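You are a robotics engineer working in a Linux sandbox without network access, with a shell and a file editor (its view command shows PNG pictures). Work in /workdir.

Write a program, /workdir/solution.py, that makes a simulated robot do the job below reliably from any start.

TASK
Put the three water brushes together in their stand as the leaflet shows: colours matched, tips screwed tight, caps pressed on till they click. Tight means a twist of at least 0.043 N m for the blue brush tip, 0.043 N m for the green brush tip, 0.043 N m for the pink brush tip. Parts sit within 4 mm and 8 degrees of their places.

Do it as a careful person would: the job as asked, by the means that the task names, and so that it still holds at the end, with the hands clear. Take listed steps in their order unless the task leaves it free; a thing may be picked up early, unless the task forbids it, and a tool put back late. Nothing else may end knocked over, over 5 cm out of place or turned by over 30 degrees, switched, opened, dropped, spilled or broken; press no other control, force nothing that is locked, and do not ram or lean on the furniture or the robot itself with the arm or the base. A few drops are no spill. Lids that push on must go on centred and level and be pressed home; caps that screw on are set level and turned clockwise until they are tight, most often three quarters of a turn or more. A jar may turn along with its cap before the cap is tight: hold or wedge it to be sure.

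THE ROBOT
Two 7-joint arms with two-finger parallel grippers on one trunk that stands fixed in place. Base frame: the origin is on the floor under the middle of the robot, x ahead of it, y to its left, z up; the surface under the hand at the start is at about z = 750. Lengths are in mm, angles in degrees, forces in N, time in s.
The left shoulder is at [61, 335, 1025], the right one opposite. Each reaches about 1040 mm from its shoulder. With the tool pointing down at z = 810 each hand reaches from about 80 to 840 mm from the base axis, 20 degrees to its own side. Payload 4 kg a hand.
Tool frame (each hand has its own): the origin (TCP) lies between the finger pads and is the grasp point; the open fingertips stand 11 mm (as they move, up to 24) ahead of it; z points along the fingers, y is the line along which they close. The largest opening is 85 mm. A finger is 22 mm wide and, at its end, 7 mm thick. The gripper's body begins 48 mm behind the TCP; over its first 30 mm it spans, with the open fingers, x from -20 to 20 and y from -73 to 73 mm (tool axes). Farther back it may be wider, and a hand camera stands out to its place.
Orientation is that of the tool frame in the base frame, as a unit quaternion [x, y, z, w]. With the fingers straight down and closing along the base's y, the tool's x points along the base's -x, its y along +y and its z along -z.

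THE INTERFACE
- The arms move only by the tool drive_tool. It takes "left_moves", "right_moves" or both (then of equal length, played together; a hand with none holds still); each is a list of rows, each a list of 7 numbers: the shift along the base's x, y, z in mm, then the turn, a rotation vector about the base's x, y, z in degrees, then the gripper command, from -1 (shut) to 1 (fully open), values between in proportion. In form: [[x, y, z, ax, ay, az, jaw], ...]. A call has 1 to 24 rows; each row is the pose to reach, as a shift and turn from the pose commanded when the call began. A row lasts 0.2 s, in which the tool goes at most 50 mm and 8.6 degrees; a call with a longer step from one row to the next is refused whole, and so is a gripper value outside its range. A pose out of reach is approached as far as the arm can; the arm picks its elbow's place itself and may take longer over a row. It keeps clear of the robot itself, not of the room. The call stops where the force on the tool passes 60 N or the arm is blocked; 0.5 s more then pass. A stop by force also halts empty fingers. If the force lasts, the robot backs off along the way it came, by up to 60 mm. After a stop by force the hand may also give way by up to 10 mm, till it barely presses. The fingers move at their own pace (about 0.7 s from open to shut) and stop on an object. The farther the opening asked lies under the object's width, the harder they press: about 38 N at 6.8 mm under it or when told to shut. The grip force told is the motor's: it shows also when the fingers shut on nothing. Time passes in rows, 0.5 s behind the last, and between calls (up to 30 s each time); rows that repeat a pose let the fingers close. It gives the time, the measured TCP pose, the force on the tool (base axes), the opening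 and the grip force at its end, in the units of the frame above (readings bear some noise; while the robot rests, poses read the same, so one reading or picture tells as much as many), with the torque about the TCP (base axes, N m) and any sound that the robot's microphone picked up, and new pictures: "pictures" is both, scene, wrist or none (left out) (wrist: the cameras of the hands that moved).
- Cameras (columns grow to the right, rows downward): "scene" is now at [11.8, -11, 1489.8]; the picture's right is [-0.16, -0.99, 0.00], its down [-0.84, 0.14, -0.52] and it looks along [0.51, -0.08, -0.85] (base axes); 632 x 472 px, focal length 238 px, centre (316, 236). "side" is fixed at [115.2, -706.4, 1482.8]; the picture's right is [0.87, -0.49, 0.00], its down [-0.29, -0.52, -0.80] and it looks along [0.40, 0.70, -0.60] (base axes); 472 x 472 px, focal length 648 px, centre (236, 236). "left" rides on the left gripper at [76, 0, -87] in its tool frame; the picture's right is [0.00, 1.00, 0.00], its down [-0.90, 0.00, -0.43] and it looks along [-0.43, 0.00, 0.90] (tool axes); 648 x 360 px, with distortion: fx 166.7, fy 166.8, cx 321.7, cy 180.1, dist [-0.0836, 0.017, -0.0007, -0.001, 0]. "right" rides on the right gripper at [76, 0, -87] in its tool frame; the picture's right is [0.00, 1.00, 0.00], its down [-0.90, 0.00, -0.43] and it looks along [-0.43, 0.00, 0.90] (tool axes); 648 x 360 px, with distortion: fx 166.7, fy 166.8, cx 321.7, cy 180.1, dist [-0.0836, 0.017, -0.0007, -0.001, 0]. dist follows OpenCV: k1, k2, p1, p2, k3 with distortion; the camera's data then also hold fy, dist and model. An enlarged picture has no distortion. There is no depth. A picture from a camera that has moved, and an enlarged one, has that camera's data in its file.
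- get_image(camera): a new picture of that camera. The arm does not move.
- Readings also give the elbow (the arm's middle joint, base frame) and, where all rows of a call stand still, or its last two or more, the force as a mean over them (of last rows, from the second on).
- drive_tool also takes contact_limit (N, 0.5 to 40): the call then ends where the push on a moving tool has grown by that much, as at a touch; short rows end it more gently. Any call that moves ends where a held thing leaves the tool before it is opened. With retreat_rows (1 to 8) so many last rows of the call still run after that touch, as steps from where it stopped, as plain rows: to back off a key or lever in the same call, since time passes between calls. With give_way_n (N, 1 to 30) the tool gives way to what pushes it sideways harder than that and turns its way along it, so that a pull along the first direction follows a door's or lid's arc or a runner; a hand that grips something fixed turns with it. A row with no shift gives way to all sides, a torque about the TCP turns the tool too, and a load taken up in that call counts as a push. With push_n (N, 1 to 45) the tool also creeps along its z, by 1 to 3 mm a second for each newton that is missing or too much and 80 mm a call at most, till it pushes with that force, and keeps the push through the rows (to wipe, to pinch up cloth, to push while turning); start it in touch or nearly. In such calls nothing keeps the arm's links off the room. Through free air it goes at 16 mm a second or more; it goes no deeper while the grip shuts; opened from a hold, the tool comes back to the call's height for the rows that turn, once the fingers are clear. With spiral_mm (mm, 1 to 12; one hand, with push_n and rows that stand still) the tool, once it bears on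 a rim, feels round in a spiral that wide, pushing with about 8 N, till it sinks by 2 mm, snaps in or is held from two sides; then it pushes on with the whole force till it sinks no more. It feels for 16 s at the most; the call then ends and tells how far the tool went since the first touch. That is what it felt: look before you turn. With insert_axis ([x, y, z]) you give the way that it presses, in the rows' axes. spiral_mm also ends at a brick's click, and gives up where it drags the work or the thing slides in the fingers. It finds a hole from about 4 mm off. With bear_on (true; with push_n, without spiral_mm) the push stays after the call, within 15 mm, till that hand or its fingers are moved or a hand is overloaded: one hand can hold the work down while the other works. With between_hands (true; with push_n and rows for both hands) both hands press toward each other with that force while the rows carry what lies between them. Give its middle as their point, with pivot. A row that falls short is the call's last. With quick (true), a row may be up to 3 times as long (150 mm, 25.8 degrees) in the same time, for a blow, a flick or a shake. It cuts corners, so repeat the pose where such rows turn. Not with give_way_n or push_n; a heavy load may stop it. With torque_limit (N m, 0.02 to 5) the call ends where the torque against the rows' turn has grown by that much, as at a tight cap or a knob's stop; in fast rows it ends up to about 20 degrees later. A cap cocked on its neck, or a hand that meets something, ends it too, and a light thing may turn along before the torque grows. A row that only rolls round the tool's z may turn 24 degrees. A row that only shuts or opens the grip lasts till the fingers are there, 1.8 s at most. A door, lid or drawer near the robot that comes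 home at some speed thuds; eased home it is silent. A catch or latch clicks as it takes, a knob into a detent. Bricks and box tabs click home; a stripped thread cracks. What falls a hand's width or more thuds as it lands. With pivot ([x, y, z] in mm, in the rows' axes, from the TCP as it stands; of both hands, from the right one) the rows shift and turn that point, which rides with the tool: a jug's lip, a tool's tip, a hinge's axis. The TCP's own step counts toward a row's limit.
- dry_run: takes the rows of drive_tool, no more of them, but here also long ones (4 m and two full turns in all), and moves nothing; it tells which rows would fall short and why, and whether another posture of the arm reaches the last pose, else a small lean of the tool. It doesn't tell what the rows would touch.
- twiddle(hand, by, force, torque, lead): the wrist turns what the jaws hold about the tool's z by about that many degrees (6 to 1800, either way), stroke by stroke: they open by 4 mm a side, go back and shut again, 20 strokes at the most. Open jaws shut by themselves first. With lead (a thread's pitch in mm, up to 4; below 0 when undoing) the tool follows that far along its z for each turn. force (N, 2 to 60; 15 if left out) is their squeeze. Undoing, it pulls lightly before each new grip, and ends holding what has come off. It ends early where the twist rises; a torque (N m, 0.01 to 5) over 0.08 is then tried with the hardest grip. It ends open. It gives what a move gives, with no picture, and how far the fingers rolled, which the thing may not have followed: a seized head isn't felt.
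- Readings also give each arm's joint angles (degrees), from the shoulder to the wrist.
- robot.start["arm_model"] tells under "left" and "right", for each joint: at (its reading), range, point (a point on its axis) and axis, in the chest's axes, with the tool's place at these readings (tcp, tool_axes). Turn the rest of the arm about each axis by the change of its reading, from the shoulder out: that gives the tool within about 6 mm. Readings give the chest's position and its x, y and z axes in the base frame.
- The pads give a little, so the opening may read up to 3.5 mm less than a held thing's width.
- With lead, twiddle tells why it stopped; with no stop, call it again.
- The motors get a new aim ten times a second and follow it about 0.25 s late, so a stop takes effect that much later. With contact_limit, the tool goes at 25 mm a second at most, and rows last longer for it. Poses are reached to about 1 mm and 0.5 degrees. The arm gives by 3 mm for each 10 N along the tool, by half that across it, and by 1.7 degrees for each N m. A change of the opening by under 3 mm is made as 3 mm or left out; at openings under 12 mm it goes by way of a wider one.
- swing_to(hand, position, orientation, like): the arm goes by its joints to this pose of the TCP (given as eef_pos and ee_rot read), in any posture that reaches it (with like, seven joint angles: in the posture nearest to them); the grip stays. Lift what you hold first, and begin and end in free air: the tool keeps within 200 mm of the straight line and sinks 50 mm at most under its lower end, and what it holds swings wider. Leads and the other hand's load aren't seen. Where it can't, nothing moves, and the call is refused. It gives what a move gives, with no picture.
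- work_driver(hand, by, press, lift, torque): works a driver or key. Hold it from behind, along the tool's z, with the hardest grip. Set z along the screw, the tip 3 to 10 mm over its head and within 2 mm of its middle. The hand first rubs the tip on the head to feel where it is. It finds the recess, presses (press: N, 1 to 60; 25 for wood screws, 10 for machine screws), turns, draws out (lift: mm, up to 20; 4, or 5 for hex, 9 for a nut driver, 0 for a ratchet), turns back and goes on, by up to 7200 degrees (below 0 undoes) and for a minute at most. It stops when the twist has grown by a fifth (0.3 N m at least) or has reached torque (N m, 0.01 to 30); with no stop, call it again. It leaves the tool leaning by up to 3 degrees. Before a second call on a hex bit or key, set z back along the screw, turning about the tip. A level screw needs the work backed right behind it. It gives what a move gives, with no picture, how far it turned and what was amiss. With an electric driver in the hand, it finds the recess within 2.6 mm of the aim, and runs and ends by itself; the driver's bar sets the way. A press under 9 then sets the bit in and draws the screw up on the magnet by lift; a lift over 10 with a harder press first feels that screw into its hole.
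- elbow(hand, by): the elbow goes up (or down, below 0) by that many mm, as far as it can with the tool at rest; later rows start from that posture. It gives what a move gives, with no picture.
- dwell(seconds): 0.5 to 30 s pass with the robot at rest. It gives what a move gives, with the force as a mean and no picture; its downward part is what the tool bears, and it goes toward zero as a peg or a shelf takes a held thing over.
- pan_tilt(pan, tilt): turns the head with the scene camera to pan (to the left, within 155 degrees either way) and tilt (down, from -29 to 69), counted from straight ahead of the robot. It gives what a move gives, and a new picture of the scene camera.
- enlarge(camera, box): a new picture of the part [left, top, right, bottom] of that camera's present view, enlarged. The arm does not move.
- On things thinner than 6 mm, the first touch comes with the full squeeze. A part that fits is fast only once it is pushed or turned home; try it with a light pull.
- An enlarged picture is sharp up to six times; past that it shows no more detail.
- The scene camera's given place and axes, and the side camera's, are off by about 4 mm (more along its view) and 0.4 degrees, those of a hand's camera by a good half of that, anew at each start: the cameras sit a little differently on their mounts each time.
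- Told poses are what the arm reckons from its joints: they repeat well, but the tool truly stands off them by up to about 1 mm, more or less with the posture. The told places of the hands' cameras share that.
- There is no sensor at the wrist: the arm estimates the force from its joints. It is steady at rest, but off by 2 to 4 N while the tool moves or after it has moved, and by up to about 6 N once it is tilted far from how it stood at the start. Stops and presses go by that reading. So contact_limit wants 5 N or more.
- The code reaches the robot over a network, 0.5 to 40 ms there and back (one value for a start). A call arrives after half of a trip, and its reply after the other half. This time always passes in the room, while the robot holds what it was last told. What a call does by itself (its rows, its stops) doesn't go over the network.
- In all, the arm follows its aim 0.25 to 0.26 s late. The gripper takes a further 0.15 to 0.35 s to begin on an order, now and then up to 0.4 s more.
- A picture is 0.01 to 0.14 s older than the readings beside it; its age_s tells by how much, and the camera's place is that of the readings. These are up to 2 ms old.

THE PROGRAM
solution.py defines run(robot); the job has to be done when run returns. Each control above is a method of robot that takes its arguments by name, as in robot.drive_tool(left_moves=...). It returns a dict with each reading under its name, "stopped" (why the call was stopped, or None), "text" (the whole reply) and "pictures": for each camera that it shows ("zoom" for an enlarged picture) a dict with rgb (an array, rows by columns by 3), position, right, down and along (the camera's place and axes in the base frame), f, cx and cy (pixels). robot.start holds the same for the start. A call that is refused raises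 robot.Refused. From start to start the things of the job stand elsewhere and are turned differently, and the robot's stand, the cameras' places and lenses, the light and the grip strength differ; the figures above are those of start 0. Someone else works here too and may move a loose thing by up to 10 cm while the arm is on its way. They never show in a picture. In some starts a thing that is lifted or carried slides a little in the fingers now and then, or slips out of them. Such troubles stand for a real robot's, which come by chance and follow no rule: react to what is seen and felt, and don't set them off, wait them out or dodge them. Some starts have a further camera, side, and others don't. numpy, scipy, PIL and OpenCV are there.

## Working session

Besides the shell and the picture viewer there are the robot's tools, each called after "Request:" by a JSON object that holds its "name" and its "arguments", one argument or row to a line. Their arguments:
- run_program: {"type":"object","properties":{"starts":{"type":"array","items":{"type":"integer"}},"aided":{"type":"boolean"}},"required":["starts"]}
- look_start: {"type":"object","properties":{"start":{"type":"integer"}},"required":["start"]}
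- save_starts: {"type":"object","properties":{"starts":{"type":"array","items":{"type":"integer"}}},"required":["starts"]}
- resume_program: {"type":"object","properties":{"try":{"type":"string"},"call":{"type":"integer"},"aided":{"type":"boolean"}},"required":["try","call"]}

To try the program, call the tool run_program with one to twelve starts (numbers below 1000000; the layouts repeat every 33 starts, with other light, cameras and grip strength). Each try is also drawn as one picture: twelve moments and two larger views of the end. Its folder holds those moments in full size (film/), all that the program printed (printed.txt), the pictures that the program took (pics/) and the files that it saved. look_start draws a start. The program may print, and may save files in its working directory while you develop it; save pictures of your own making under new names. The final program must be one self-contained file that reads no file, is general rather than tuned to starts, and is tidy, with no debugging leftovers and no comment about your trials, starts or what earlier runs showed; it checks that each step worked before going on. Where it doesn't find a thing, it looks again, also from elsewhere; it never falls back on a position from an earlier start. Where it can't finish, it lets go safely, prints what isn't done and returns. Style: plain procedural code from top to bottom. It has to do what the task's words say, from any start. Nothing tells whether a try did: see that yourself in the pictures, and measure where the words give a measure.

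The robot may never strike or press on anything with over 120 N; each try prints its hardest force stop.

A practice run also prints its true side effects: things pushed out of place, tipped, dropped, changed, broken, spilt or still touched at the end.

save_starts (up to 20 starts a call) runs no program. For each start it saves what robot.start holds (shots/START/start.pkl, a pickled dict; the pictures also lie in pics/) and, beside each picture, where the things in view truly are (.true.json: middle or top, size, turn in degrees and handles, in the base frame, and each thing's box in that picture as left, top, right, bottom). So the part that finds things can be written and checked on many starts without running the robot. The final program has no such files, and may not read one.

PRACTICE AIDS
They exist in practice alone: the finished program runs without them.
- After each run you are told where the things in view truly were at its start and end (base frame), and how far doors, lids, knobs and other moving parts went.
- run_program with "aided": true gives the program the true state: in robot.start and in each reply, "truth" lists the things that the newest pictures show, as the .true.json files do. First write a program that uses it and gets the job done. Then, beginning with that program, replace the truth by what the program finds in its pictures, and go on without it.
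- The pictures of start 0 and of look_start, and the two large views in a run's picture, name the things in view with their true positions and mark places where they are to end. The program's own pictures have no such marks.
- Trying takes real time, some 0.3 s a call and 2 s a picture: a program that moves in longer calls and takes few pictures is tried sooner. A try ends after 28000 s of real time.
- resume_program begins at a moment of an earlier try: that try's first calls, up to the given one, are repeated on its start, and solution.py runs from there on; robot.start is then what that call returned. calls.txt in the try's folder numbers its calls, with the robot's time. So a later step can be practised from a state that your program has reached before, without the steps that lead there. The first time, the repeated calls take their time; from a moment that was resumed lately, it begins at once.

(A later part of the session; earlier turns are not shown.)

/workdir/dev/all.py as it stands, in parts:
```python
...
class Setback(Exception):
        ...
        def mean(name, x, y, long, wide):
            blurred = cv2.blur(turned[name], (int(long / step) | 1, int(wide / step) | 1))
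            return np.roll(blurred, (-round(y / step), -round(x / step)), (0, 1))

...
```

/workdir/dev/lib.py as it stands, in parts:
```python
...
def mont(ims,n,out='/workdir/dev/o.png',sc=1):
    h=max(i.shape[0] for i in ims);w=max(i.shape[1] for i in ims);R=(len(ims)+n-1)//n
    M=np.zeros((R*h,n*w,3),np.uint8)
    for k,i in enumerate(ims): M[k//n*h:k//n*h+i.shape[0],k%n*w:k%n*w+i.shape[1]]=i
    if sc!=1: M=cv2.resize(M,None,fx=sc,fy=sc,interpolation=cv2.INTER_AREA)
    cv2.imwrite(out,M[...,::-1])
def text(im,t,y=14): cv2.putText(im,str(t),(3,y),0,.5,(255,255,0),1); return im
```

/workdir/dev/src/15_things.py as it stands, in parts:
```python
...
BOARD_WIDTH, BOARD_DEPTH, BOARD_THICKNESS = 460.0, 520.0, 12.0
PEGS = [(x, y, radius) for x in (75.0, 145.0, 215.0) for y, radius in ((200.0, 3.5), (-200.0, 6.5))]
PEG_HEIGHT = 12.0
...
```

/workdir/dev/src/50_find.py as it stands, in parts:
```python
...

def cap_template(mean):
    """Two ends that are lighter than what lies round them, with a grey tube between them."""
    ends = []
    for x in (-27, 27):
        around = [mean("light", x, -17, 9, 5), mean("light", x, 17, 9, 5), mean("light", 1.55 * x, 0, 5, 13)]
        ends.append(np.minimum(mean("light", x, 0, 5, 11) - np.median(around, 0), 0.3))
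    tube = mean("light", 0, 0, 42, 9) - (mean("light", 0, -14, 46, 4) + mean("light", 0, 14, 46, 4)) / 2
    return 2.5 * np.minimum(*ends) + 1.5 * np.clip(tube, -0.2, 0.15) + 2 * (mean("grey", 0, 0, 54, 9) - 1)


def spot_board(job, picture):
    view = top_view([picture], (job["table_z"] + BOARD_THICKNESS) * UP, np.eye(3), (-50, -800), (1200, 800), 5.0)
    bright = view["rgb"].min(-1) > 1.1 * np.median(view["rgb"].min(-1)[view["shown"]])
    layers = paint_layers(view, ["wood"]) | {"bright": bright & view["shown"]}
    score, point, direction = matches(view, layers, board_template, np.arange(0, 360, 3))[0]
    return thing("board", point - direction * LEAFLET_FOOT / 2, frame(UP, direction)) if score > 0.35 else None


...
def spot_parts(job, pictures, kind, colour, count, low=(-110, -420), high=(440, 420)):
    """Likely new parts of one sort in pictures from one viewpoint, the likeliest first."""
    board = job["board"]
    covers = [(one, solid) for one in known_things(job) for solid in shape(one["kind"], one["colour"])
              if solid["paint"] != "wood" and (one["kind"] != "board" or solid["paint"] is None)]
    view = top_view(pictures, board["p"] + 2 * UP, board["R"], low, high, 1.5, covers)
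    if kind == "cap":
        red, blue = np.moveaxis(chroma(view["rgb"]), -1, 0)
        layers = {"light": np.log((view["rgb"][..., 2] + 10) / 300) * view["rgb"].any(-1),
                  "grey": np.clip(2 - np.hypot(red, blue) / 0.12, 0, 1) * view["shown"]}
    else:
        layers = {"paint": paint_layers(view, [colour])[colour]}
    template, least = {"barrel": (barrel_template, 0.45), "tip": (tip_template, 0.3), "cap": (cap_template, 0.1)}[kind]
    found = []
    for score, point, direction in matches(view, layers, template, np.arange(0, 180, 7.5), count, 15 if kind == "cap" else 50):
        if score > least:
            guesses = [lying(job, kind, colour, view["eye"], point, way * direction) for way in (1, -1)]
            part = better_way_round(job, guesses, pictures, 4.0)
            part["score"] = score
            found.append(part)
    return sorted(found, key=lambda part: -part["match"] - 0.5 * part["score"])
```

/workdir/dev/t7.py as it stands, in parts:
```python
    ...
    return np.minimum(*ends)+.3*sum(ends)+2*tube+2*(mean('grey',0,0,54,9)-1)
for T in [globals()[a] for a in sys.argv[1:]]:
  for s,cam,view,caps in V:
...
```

View /workdir/dev/o.png

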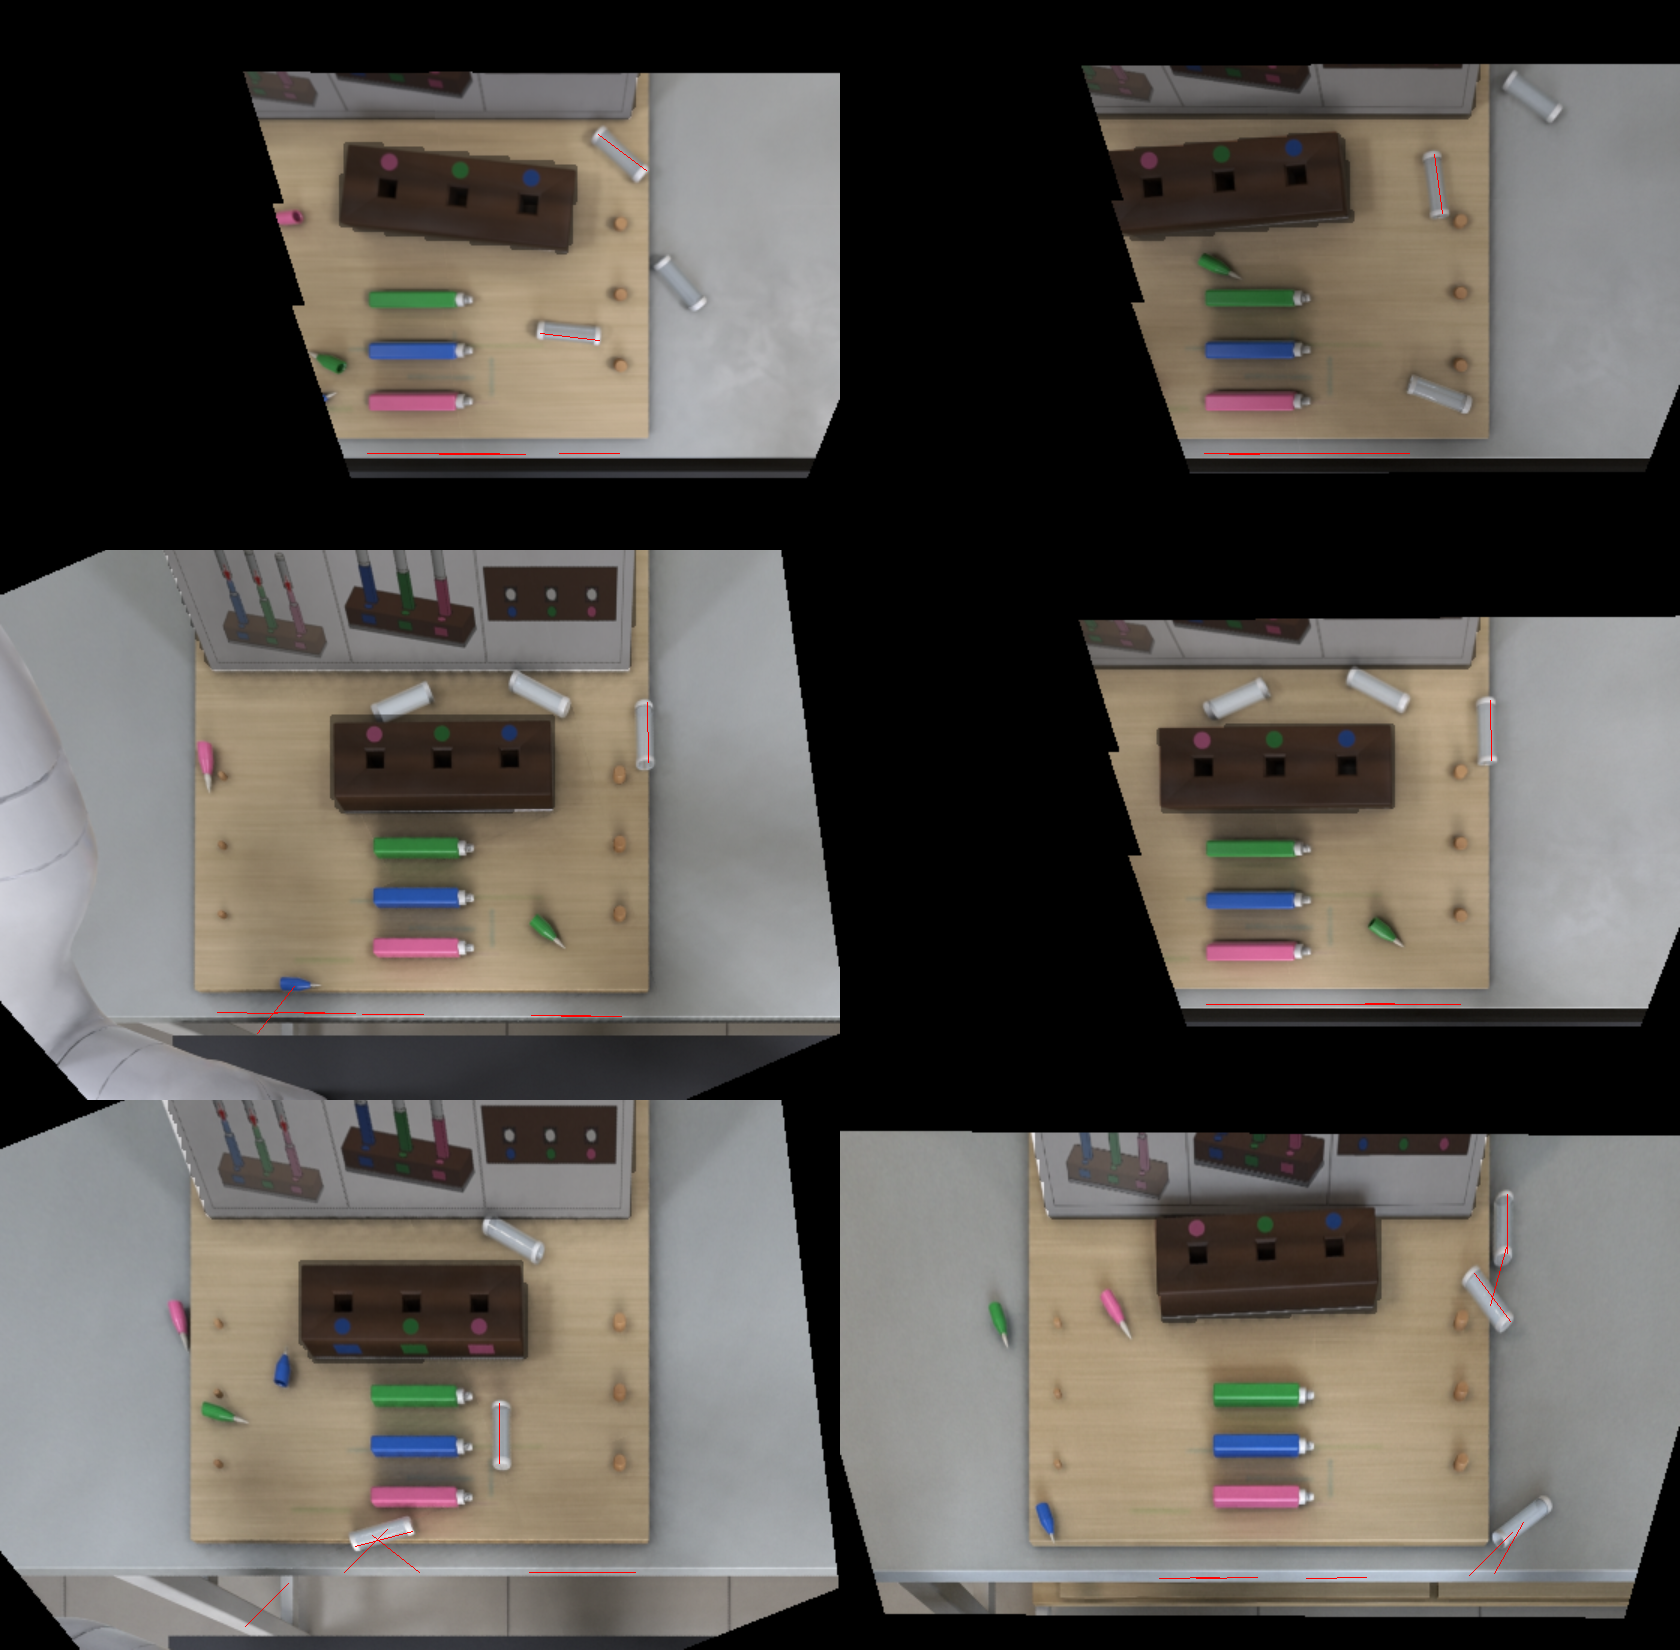

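```bash
cd /workdir && python3 - <<'E'
s=open('dev/t7.py').read()
s=s.replace("for T in [","""def tC(mean):
    c=[]
    for x in (-27,27):
        end=mean('light',x,0,7,11)
        c+=[end-mean('light',x,-16,9,5),end-mean('light',x,16,9,5),end-mean('light',1.5*x,0,5,13)]
    c=np.sort(np.minimum(c,.3),0)
    return 3*c[1]+c.mean(0)+2*(mean('grey',0,0,54,9)-1)
def tD(mean):
    c=[]
    for x in (-27,27):
        end=mean('light',x,0,7,11)
        c+=[end-mean('light',x,-16,9,5),end-mean('light',x,16,9,5),end-mean('light',1.5*x,0,5,13)]
    c=np.sort(np.minimum(c,.3),0)
    tube=mean('light',0,0,42,9)-(mean('light',0,-14,46,4)+mean('light',0,14,46,4))/2
    return 3*c[1]+c.mean(0)+1.5*np.clip(tube,-.2,.1)+2*(mean('grey',0,0,54,9)-1)
for T in [""",1)
open('dev/t7.py','w').write(s)
E
time python3 dev/t7.py tC tD
```

```text
0 s [1.13, 1.2, 1.2] [0.89, 0.83] | 0 r [1.06, 1.2, 1.2] [0.59, 0.58]
2 s [1.2, 1.2, 1.2] [1.09, 0.84] | 2 r [1.2, 1.2, 0.88] [0.74, 0.74]
3 s [1.2, 1.2, 1.2] [1.18, 1.17] | 3 r [1.2, 1.2, 1.14] [0.73, 0.72]
5 s [1.2, 1.19, 1.2] [1.16, 1.16] | 5 r [1.2, 1.07, 1.2] [0.72, 0.67]
8 s [1.18, 1.2, 1.2] [1.2, 1.15] | 8 r [1.2, 1.2, 0.96] [0.65, 0.63]
10 s [0.82, 1.2, 1.2] [1.17, 1.03] | 10 r [0.68, 1.2, 1.19] [0.67, 0.66]
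11 s [1.2, 1.2, 1.2] [1.15, 0.76] | 13 s [1.2, 1.19, 1.2] [1.04, 0.87] | 13 r [1.05, 1.08, 1.2] [0.76, 0.6]
15 s [1.2, 1.17, 1.2] [1.19, 1.15] | 15 r [0.64, 1.18, 1.2] [1.14, 0.66]
17 s [1.2, 1.2, -1.0] [1.19, 1.17] | 17 r [1.12, 0.55] [0.63, 0.59]
18 s [1.2, 0.85, 1.2] [1.12, 0.72] | 18 r [1.2, 1.2, 1.2] [0.57, 0.53]
19 s [0.87, 1.2, 0.8] [0.92, 0.68] | 19 r [0.77, 1.19, 0.71] [0.83, 0.82]

0 s [1.28, 1.35, 1.35] [1.04, 0.98] | 0 r [1.21, 1.35, 1.35] [0.74, 0.73]
2 s [1.35, 1.35, 1.35] [1.16, 0.99] | 2 r [1.35, 1.35, 1.03] [0.89, 0.89]
3 s [1.35, 1.35, 1.35] [1.33, 1.31] | 3 r [1.35, 1.35, 1.29] [0.88, 0.87]
5 s [1.35, 1.34, 1.35] [1.31, 1.31] | 5 r [1.35, 1.22, 1.35] [0.87, 0.82]
8 s [1.33, 1.35, 1.35] [1.3, 1.21] | 8 r [1.35, 1.35, 1.11] [0.8, 0.77]
10 s [0.97, 1.35, 1.35] [1.32, 1.18] | 10 r [0.83, 1.35, 1.34] [0.76, 0.69]
11 s [1.35, 1.35, 1.35] [1.3, 0.91] | 13 s [1.35, 1.34, 1.35] [1.19, 1.02] | 13 r [1.2, 1.23, 1.35] [0.91, 0.75]
15 s [1.35, 1.32, 1.35] [1.3, 1.14] | 15 r [0.79, 1.33, 1.35] [0.93, 0.78]
17 s [1.35, 1.35, -1.0] [1.34, 1.21] | 17 r [1.27, 0.7] [0.78, 0.74]
18 s [1.35, 1.0, 1.35] [1.27, 0.83] | 18 r [1.35, 1.35, 1.35] [0.72, 0.68]
19 s [1.02, 1.35, 0.95] [0.88, 0.79] | 19 r [0.92, 1.34, 0.86] [0.98, 0.92]

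real	0m47.010s
user	0m47.074s
sys	0m3.081s
```

View /workdir/dev/o.png

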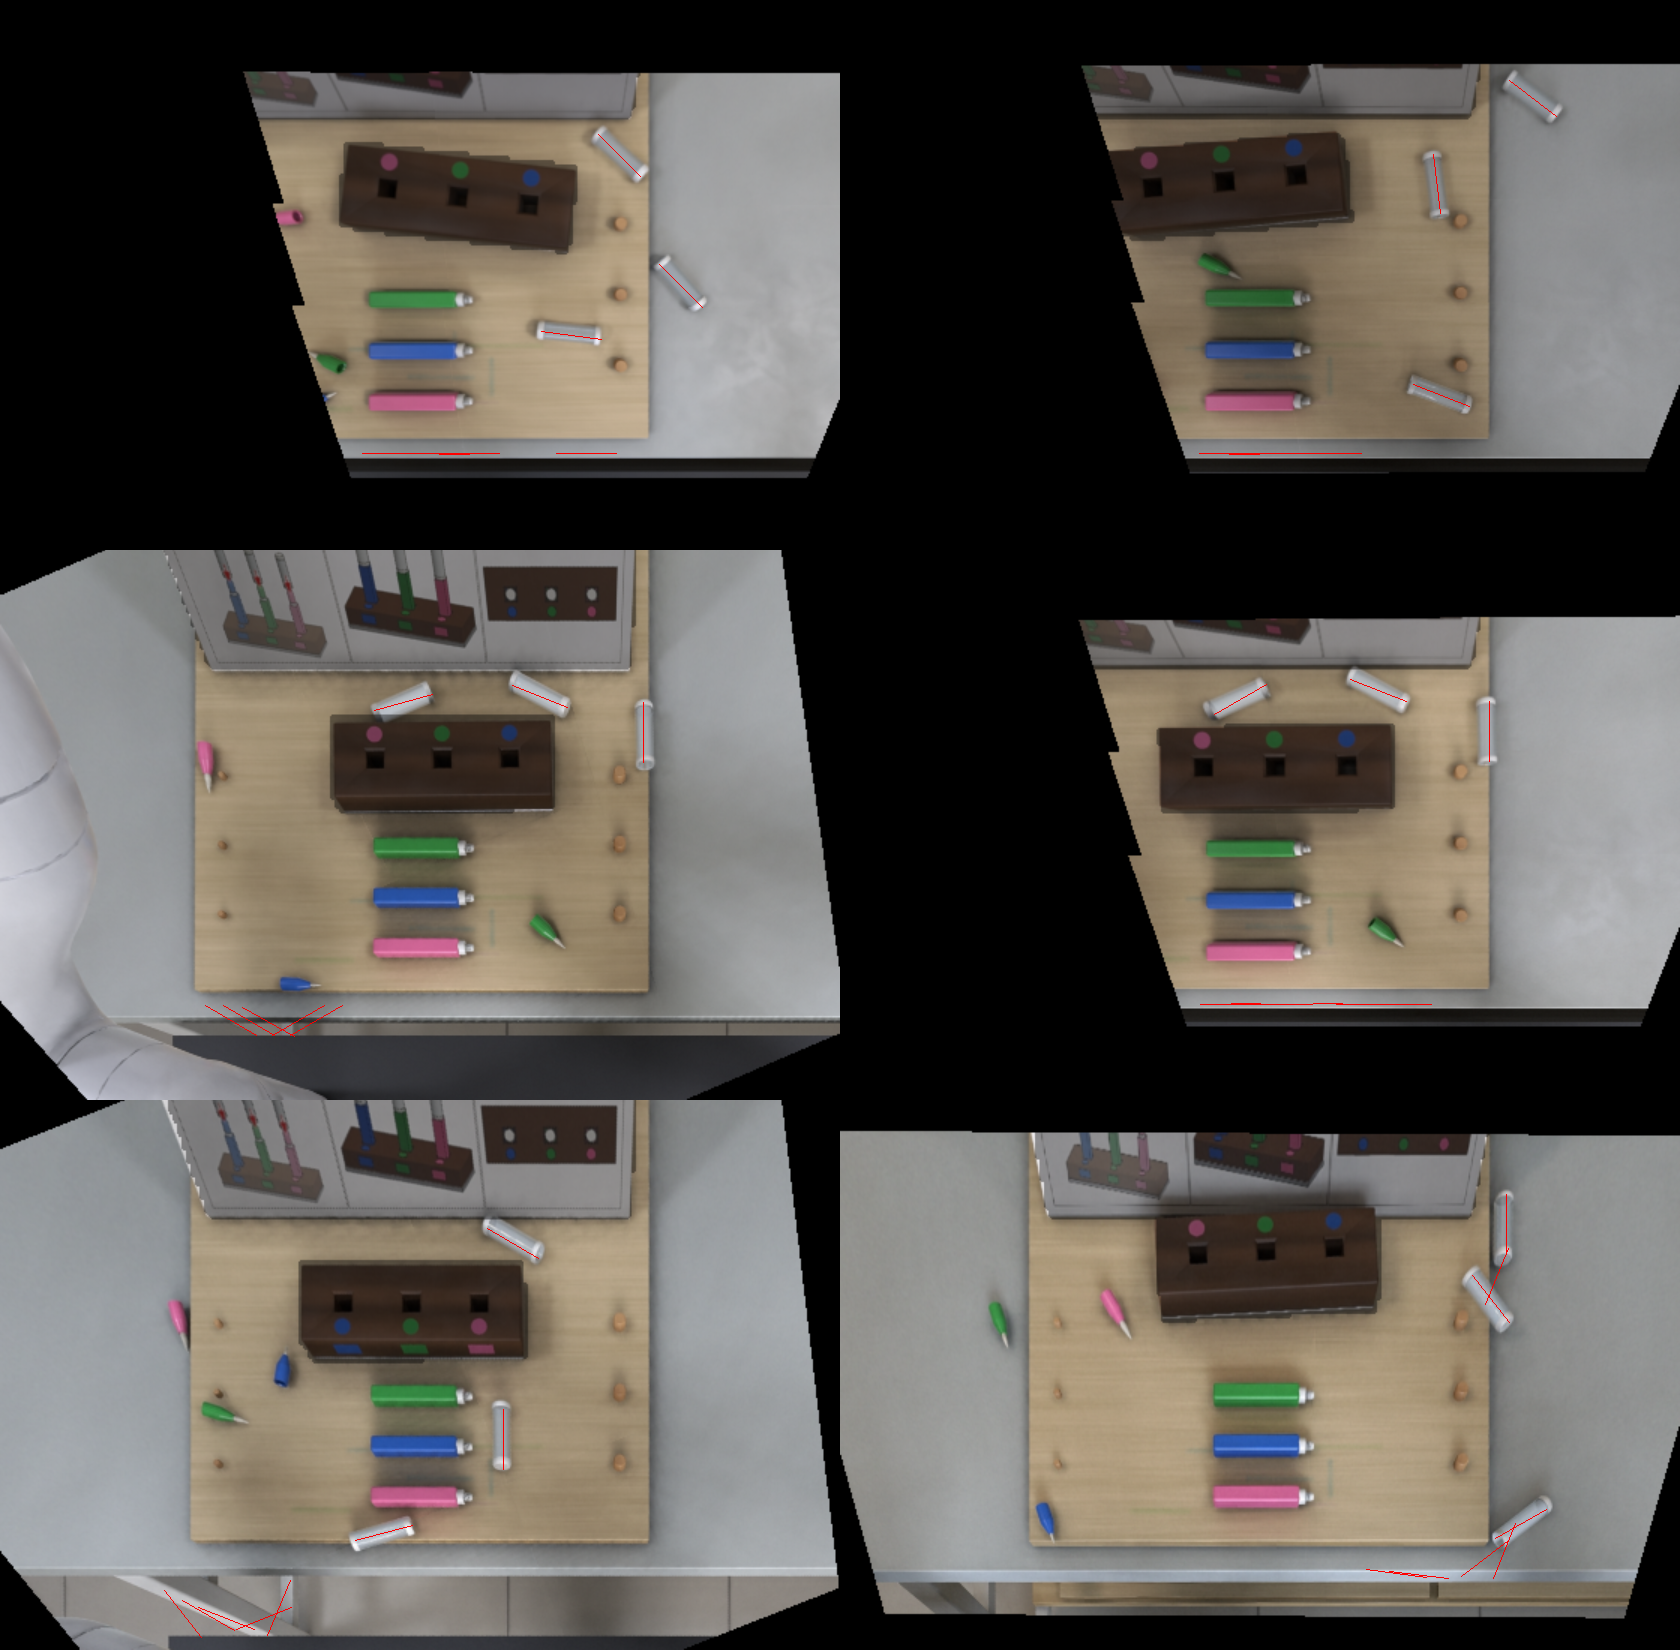

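```bash
cd /workdir && python3 - <<'E'
s=open('dev/src/50_find.py').read()
a=s.index('def cap_template'); b=s.index('def spot_board')
s=s[:a]+'''def cap_template(mean):
    """A grey tube whose ends are lighter than what lies round them, on all sides but one."""
    steps = [mean("light", x, 0, 7, 11) - mean("light", *around)
             for x in (-27, 27) for around in ((x, -16, 9, 5), (x, 16, 9, 5), (1.5 * x, 0, 5, 13))]
    steps = np.sort(np.minimum(steps, 0.35), 0)
    tube = mean("light", 0, 0, 42, 9) - (mean("light", 0, -14, 46, 4) + mean("light", 0, 14, 46, 4)) / 2
    return 2 * steps[1] + 0.7 * steps.mean(0) + np.clip(tube, -0.2, 0.1) + 2 * (mean("grey", 0, 0, 62, 9) - 1)


'''+s[b:]
s=s.replace('''    if kind == "cap":
        red, blue''','''    view["shown"] &= (view["points"] - board["p"]) @ board["R"][:, 0] > -TABLE_RIM
    if kind == "cap":
        red, blue''')
open('dev/src/50_find.py','w').write(s)
s=open('dev/src/15_things.py').read()
s=s.replace("PEGS = [","TABLE_RIM = 30.0\nPEGS = [",1)
open('dev/src/15_things.py','w').write(s)
E
time python3 dev/t5.py 0 2 3 5 8 10 11 13 15 17 18 19
cat > dev/t8.py <<'E'
exec(open('/workdir/dev/lib.py').read())
V=pickle.load(open('/tmp/views.pkl','rb'))
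ims=[]
for s,cam,view,caps in V:
    if cam!='scene': continue
    im=np.clip(view['rgb'],0,255).astype('u1').copy()
    k=int((110-30)/1.5); im[::4,k]=(255,0,0)
    ims.append(text(np.ascontiguousarray(im.transpose(1,0,2)[::-1,::-1]),s))
mont(ims,3)
E
python3 dev/t8.py
```

```text
0 c :1.04/0.70/0,1.05/0.70/0,0.88/0.59/8,0.34/0.50/229,0.31/0.48/262,0.29/0.47/355,0.33/0.26/45,0.30/0.25/15 4.7
2 c :1.04/0.84/3,1.02/0.84/4,1.04/0.73/3,0.67/0.25/135,0.64/0.26/131,0.61/0.23/131,0.62/0.22/142,0.61/0.21/153 6.3
3 c :1.04/0.86/2,1.04/0.80/0,1.04/0.63/1,0.72/0.26/288,0.65/0.28/81,0.63/0.26/305,0.64/0.25/102,0.65/0.21/115 6.3
5 c :1.04/0.85/1,1.04/0.83/1,1.02/0.76/2,0.66/0.31/311,0.63/0.29/308,0.65/0.26/304,0.68/0.24/293,0.66/0.24/353 6.6
8 c :1.04/0.76/0,1.04/0.74/1,1.02/0.68/1,0.48/0.33/42,0.38/0.37/144,0.52/0.29/18,0.37/0.35/166,0.34/0.35/126 4.5
10 c :1.04/0.83/6,1.04/0.69/4,0.66/0.68/4,0.67/0.28/20,0.56/0.27/24,0.58/0.24/39,0.57/0.18/51,0.59/0.17/29 6.6
11 c :1.04/0.67/0,1.04/0.63/0,1.04/0.60/0,0.96/0.38/123,0.37/0.42/113,0.32/0.34/14,0.30/0.34/190,0.29/0.18/162 5.4
13 c :1.04/0.85/1,1.04/0.80/0,0.93/0.75/9,0.84/0.23/28,0.60/0.27/16,0.63/0.23/105,0.58/0.24/120,0.58/0.24/89 5.5
15 c :0.98/0.75/5,1.04/0.70/3,0.98/0.70/1,0.82/0.44/31,0.35/0.62/6,0.45/0.40/31,0.62/0.26/34,0.46/0.29/49 4.7
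17 c :1.04/0.82/5,0.96/0.74/5,0.46/0.59/7,0.49/0.43/149,0.47/0.42/258,0.46/0.41/138,0.49/0.40/271,0.47/0.38/268 5.5
18 c :1.04/0.73/4,0.97/0.64/4,0.39/0.69/4,0.24/0.46/209,0.27/0.43/217,0.25/0.38/230,0.27/0.34/240,0.23/0.34/254 5.5
19 c :1.04/0.59/0,0.65/0.70/0,0.70/0.65/0,0.42/0.30/29,0.42/0.26/11,0.39/0.27/52,0.49/0.22/35,0.37/0.23/48 4.9
real	1m7.946s
user	1m12.489s
sys	0m3.148s
```

View /workdir/dev/o.png

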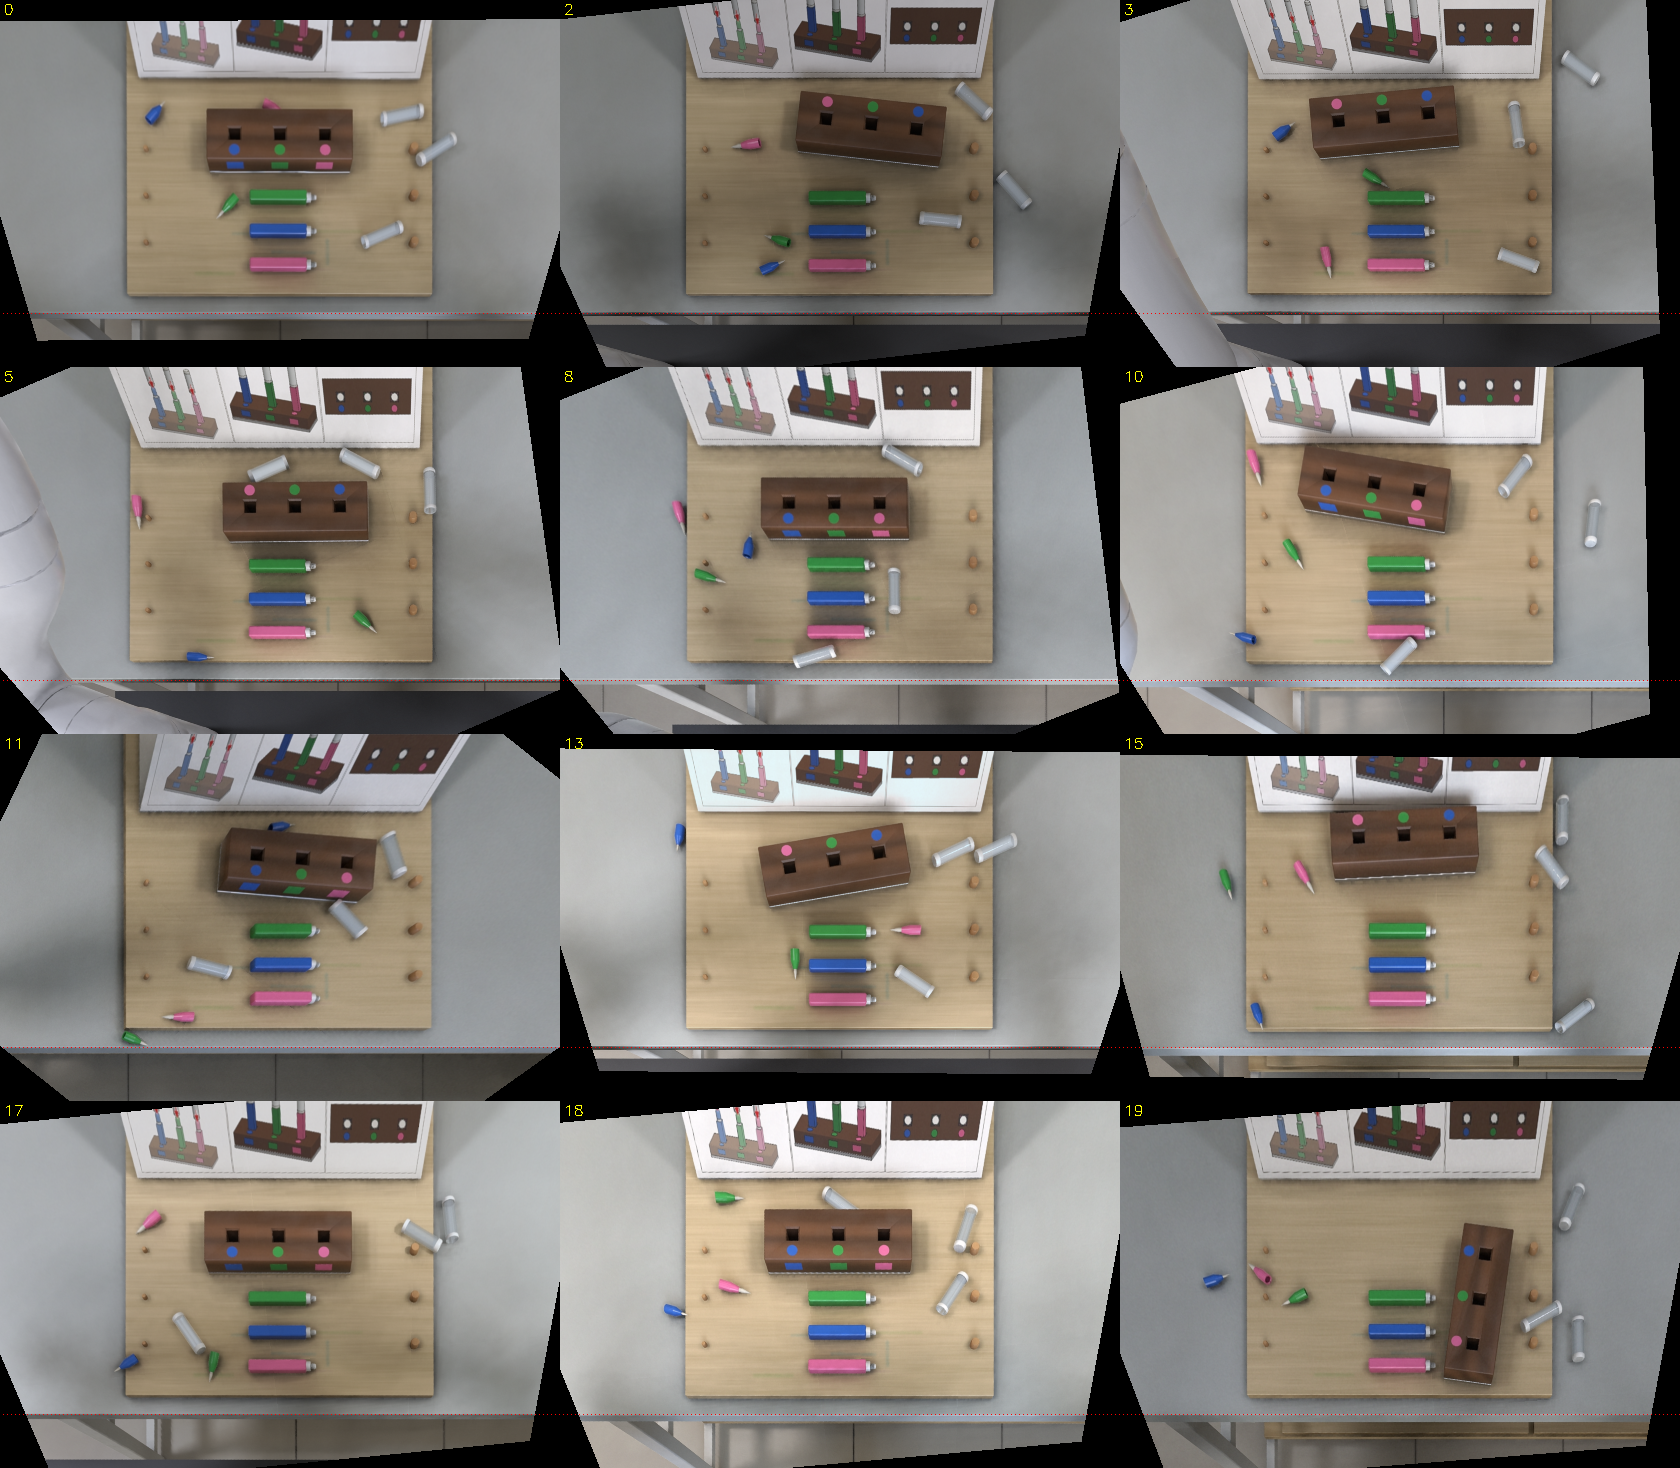

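```bash
cd /workdir; ls runs; for r in runs/008* runs/010* runs/011* runs/013* runs/014*; do echo $r; ls $r/pics | tr '\n' ' '; echo; done; python3 - <<'E'
import pickle
d=pickle.load(open('runs/006_start0/survey.pkl','rb'))
for k in ('scene','right','left'):
    print(k,[(round(x['f']),x['rgb'].shape,x['position']) for x in d.get(k,[])])
E
cat dev/exp2.py dev/exp6.py dev/exp8.py; cat dev/m.py; tail -5 runs/012_start0/printed.txt | cut -c1-600
```

```text
002_start0
003_start0
004_start0
005_start0
006_start0
006_start10
006_start11
006_start13
006_start15
006_start17
006_start18
006_start19
006_start2
006_start3
006_start5
006_start8
007_start0
008_start0
009_start0
010_start0
011_start0
012_start0
013_start0
014_start0
015_start0
016_start0
017_start0
runs/008_start0
000_left.json 000_left.png 000_right.json 000_right.png 000_scene.json 000_scene.png 000_side.json 000_side.png 022_zoom.json 022_zoom.png 043_zoom.json 043_zoom.png 070_zoom.json 070_zoom.png 081_zoom.json 081_zoom.png 082_zoom.json 082_zoom.png 
runs/010_start0
081_zoom.json 081_zoom.png 108_zoom.json 108_zoom.png 109_zoom.json 109_zoom.png 110_left.json 110_left.png 
runs/011_start0
110_left.json 110_left.png 112_zoom.json 112_zoom.png 113_left.json 113_left.png 115_zoom.json 115_zoom.png 116_left.json 116_left.png 118_zoom.json 118_zoom.png 119_left.json 119_left.png 124_zoom.json 124_zoom.png 125_left.json 125_left.png 
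runs/013_start0
137_left.json 137_left.png 139_left.json 139_left.png 142_left.json 142_left.png 144_left.json 144_left.png 147_left.json 147_left.png 149_left.json 149_left.png 152_left.json 152_left.png 154_left.json 154_left.png 157_left.json 157_left.png 
runs/014_start0
138_left.json 138_left.png 158_zoom.json 158_zoom.png 159_left.json 159_left.png 160_zoom.json 160_zoom.png 162_zoom.json 162_zoom.png 163_left.json 163_left.png 166_zoom.json 166_zoom.png 167_left.json 167_left.png 175_zoom.json 175_zoom.png 176_left.json 176_left.png 
scene [(1077, (472, 632, 3), array([  16.9,   -0. , 1494.6])), (1077, (472, 632, 3), array([  16.9,   -0. , 1494.6])), (1077, (472, 632, 3), array([  16.9,   -0. , 1494.6])), (1077, (472, 632, 3), array([  16.9,   -0. , 1494.6]))]
right [(501, (359, 648, 3), array([ 439.8, -139.5, 1139.1])), (527, (359, 648, 3), array([ 439.9, -139.5, 1139.1])), (551, (359, 648, 3), array([ 439.9, -139.6, 1139.1])), (499, (359, 648, 3), array([ 439.9, -139.6, 1139.1])), (530, (359, 648, 3), array([ 439.9, -139.6, 1139.2])), (556, (359, 648, 3), array([ 439.9, -139.6, 1139.2]))]
left [(502, (359, 648, 3), array([ 439.7,  139. , 1139.4])), (532, (359, 648, 3), array([ 439.7,  139. , 1139.4])), (557, (359, 648, 3), array([ 439.8,  139. , 1139.4])), (498, (359, 648, 3), array([ 439.8,  139. , 1139.4])), (524, (359, 648, 3), array([ 439.8,  139. , 1139.4])), (549, (359, 648, 3), array([ 439.8,  139.1, 1139.4]))]
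def seated(job):
    for y in (-65,0,65): job['parts'].append(dict(kind='barrel',p=np.array([520.,y,768.]),R=np.eye(3),state='set'))
def tr(r,name):
    for t in r.get('truth',[]):
        if name in t.get('name',''): print('  T',{k:v for k,v in t.items() if k!='box'})
def pick_tip(job,h,c,a,L,theta=40,corner=8,surf=762):
    base=np.array(c)-a*L/2
    R=grasp_frame(a,theta)
    low=max([np.array([sx*11,0,24.4]) for sx in (1,-1)],key=lambda v:-(R@v)[2])
    g=base+a*corner; g[2]=surf
    p=g-R@low
    set_jaw(job,h,26); goto(job,h,p+[0,0,60],R)
    drive(job,h,p+UP*6,R)
    r=drive(job,h,p+[0,0,-6],R,step=2,contact_limit=6); brief(job,r,h); print('exp',p)
    shift_tool(job,h,1.5*UP)
    p,R=tool_pose(job,h); b=R.T@(base-p); b[1]=0
    print('w',set_jaw(job,h,9),job['now'][h+'_grip_force'])
    job['held'][h]=dict(kind='tip',colour='green',grip_p=b,grip_R=R.T@frame(a,UP))
    shift_tool(job,h,70*UP)
    return b
def run_old2(robot):
    job=mkjob(robot); seated(job); h='right'; park(job,'left')
    a=heading(136.3)*np.cos(np.radians(12))-UP*np.sin(np.radians(12))
    b=pick_tip(job,h,[431,80,767],a,43)
    R=place_frame(60,40); p=np.array([520,0,867])-R@b
    goto(job,h,p+[0,0,40],R)
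    observe(job,'left',[520,0,872],-40,el=12,dist=190)
    drive(job,h,p+[0,0,4],R)
    print(tool_pose(job,h)[0]-p)
    zoom(job,'left',[520,0,872],6)
    zoom(job,h,[520,0,872],4)
    r=robot.get_image(camera='left'); tr(r,'green')
    print(repr(b),repr(p))
def look2(job,robot):
    zoom(job,'left',[520,0,885],4)
    r=robot.get_image(camera='left'); print('   ',[(t['name'][-6:],t['centre'],t['tilt'],t['foot_top_z']) for t in r['truth'] if 'green' in t['name'] or ('cap' in t['name'] and t['centre'][2]>800)])
def run_old6(robot):
    job=mkjob(robot); seated(job); h='right'
    job['jaw'][h]=jaw_for(26)
    shift_tool(job,h,70*UP)
    park(job,'left')
    a=heading(-66.6); c=np.array([390,-152,771.3]); base=c-a*30.5
    R=grasp_frame(a,40)
    low=max([np.array([sx*11,0,24.4]) for sx in (1,-1)],key=lambda v:-(R@v)[2])
    g=base+a*38; g[2]=762
    p=g-R@low
    set_jaw(job,h,32); goto(job,h,p+[0,0,60],R)
    drive(job,h,p+UP*6,R)
    r=drive(job,h,p+[0,0,-6],R,step=2,contact_limit=6)
    shift_tool(job,h,1.5*UP)
    p,R=tool_pose(job,h); b=R.T@(base-p); b[1]=0
    print('w',set_jaw(job,h,14.5),job['now'][h+'_grip_force'])
    job['held'][h]=dict(kind='cap',colour='green',grip_p=b,grip_R=R.T@frame(a,UP))
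    shift_tool(job,h,70*UP)
    R=place_frame(60,40); p=np.array([520,0,903])-R@b
    goto(job,h,p+[0,0,30],R)
    observe(job,'left',[520,0,885],-40,el=12,dist=200)
    drive(job,h,p+[0,0,0],R)
    look2(job,robot); zoom(job,h,[520,0,915],3)
    r=drive(job,h,p+[0,0,-56],R,step=3,contact_limit=5); brief(job,r,h); print('depth',p[2]-tool_pose(job,h)[0][2])
    look2(job,robot)
    set_jaw(job,h,32); job['held'][h]=None
    shift_tool(job,h,-R[:,2]*40)
    look2(job,robot)
    shift_tool(job,h,UP*40)
    set_jaw(job,h,0)
    R=frame(-UP,heading(90))
    goto(job,h,[520,0,970],R)
    r=drive(job,h,np.array([520,0,930.]),R,step=3,contact_limit=5); brief(job,r,h)
    look2(job,robot)
def run(robot):
    job=mkjob(robot); seated(job); h='right'
    R=place_frame(60,40); p=np.array([510.25,-16.89,883.56])
    job['aim'][h]=(p+4*UP,R); job['jaw'][h]=jaw_for(9)
    for off in [(5,0),(0,-4),(-3.3,0),(0,2.7),(2.2,0),(0,-1.8),(-1.3,0),(0,0.8)]:
        q=p+[*off,0]
        drive(job,h,p+[0,0,8],R); drive(job,h,q+[0,0,3],R)
        at=tool_pose(job,h)[0]-p
        r=drive(job,h,q+[0,0,-8],R,step=1.5,contact_limit=5)
        r2=robot.get_image(camera='left')
        print(off,at,tool_pose(job,h)[0]-p,r[h+'_force'],[(t['centre'],t['tilt']) for t in r2['truth'] if 'green' in t['name']],r.get('heard'))
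        shift_tool(job,h,8*UP)
        r2=robot.get_image(camera='left')
        z=[t['centre'][2] for t in r2['truth'] if 'green brush barrel' in t['name']][0]
        if z>820: print('lifted'); break
import sys,cv2,numpy as np,glob,os
# usage: m.py out ncols files...
out,n=sys.argv[1],int(sys.argv[2]); fs=sys.argv[3:]
ims=[cv2.imread(f) for f in fs]
sc=float(os.environ.get('SC',1))
ims=[cv2.resize(i,None,fx=sc,fy=sc,interpolation=cv2.INTER_AREA if sc<1 else cv2.INTER_CUBIC) for i in ims]
h=max(i.shape[0] for i in ims);w=max(i.shape[1] for i in ims)
R=(len(ims)+n-1)//n
M=np.zeros((R*h,n*w,3),np.uint8)
for k,i in enumerate(ims):
    cv2.putText(i,os.path.basename(fs[k])[:-4],(3,14),0,.5,(0,255,255),1)
    M[k//n*h:k//n*h+i.shape[0],k%n*w:k%n*w+i.shape[1]]=i
cv2.imwrite(out,M)
time_s: 275.9 | eef_pos: [520.3, -0.5, 886.8] | force: [0.9, -0.4, 0.7] | mean force: [0.93, -0.42, 0.69] | torque: [0.15, 0.1, 0.02] | width: 20.0 | grip_force: 0.0 | fingers rolled: 2.0 | strokes: 2 | stopped: the twist at the wrist rose to the torque asked for
[41.3, 42.3, 12.1, 74.6, -10.3, 63.8, -80.1]
  T {'name': 'green brush barrel', 'centre': [520.0, 0.0, 818.0], 'size': [16.0, 16.0, 99.0], 'yaw': -1.0, 'tilt': 0, 'foot_top_z': [768.0, 867.0]}
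  T {'name': 'green brush tip', 'centre': [520.0, 0.0, 881.0], 'size': [13.0, 13.0, 43.0], 'yaw': -137.0, 'tilt': 0, 'foot_top_z': [860.0, 903.0]}
STOP the twist at the wrist rose to the torque asked for
```

```bash
cd /workdir && python3 dev/m.py dev/o.png 2 runs/008_start0/pics/022_zoom.png runs/010_start0/pics/109_zoom.png runs/014_start0/pics/160_zoom.png runs/014_start0/pics/158_zoom.png; grep -h strokes runs/011_start0/printed.txt | cut -c1-260; tail -3 runs/008_start0/calls.txt | cut -c1-300; ls runs/008_start0
```

```text
60 111.7 s swing_to
61 111.7 s enlarge
62 111.7 s enlarge
calls.txt
film
film.png
pics
printed.txt
solution.py
```

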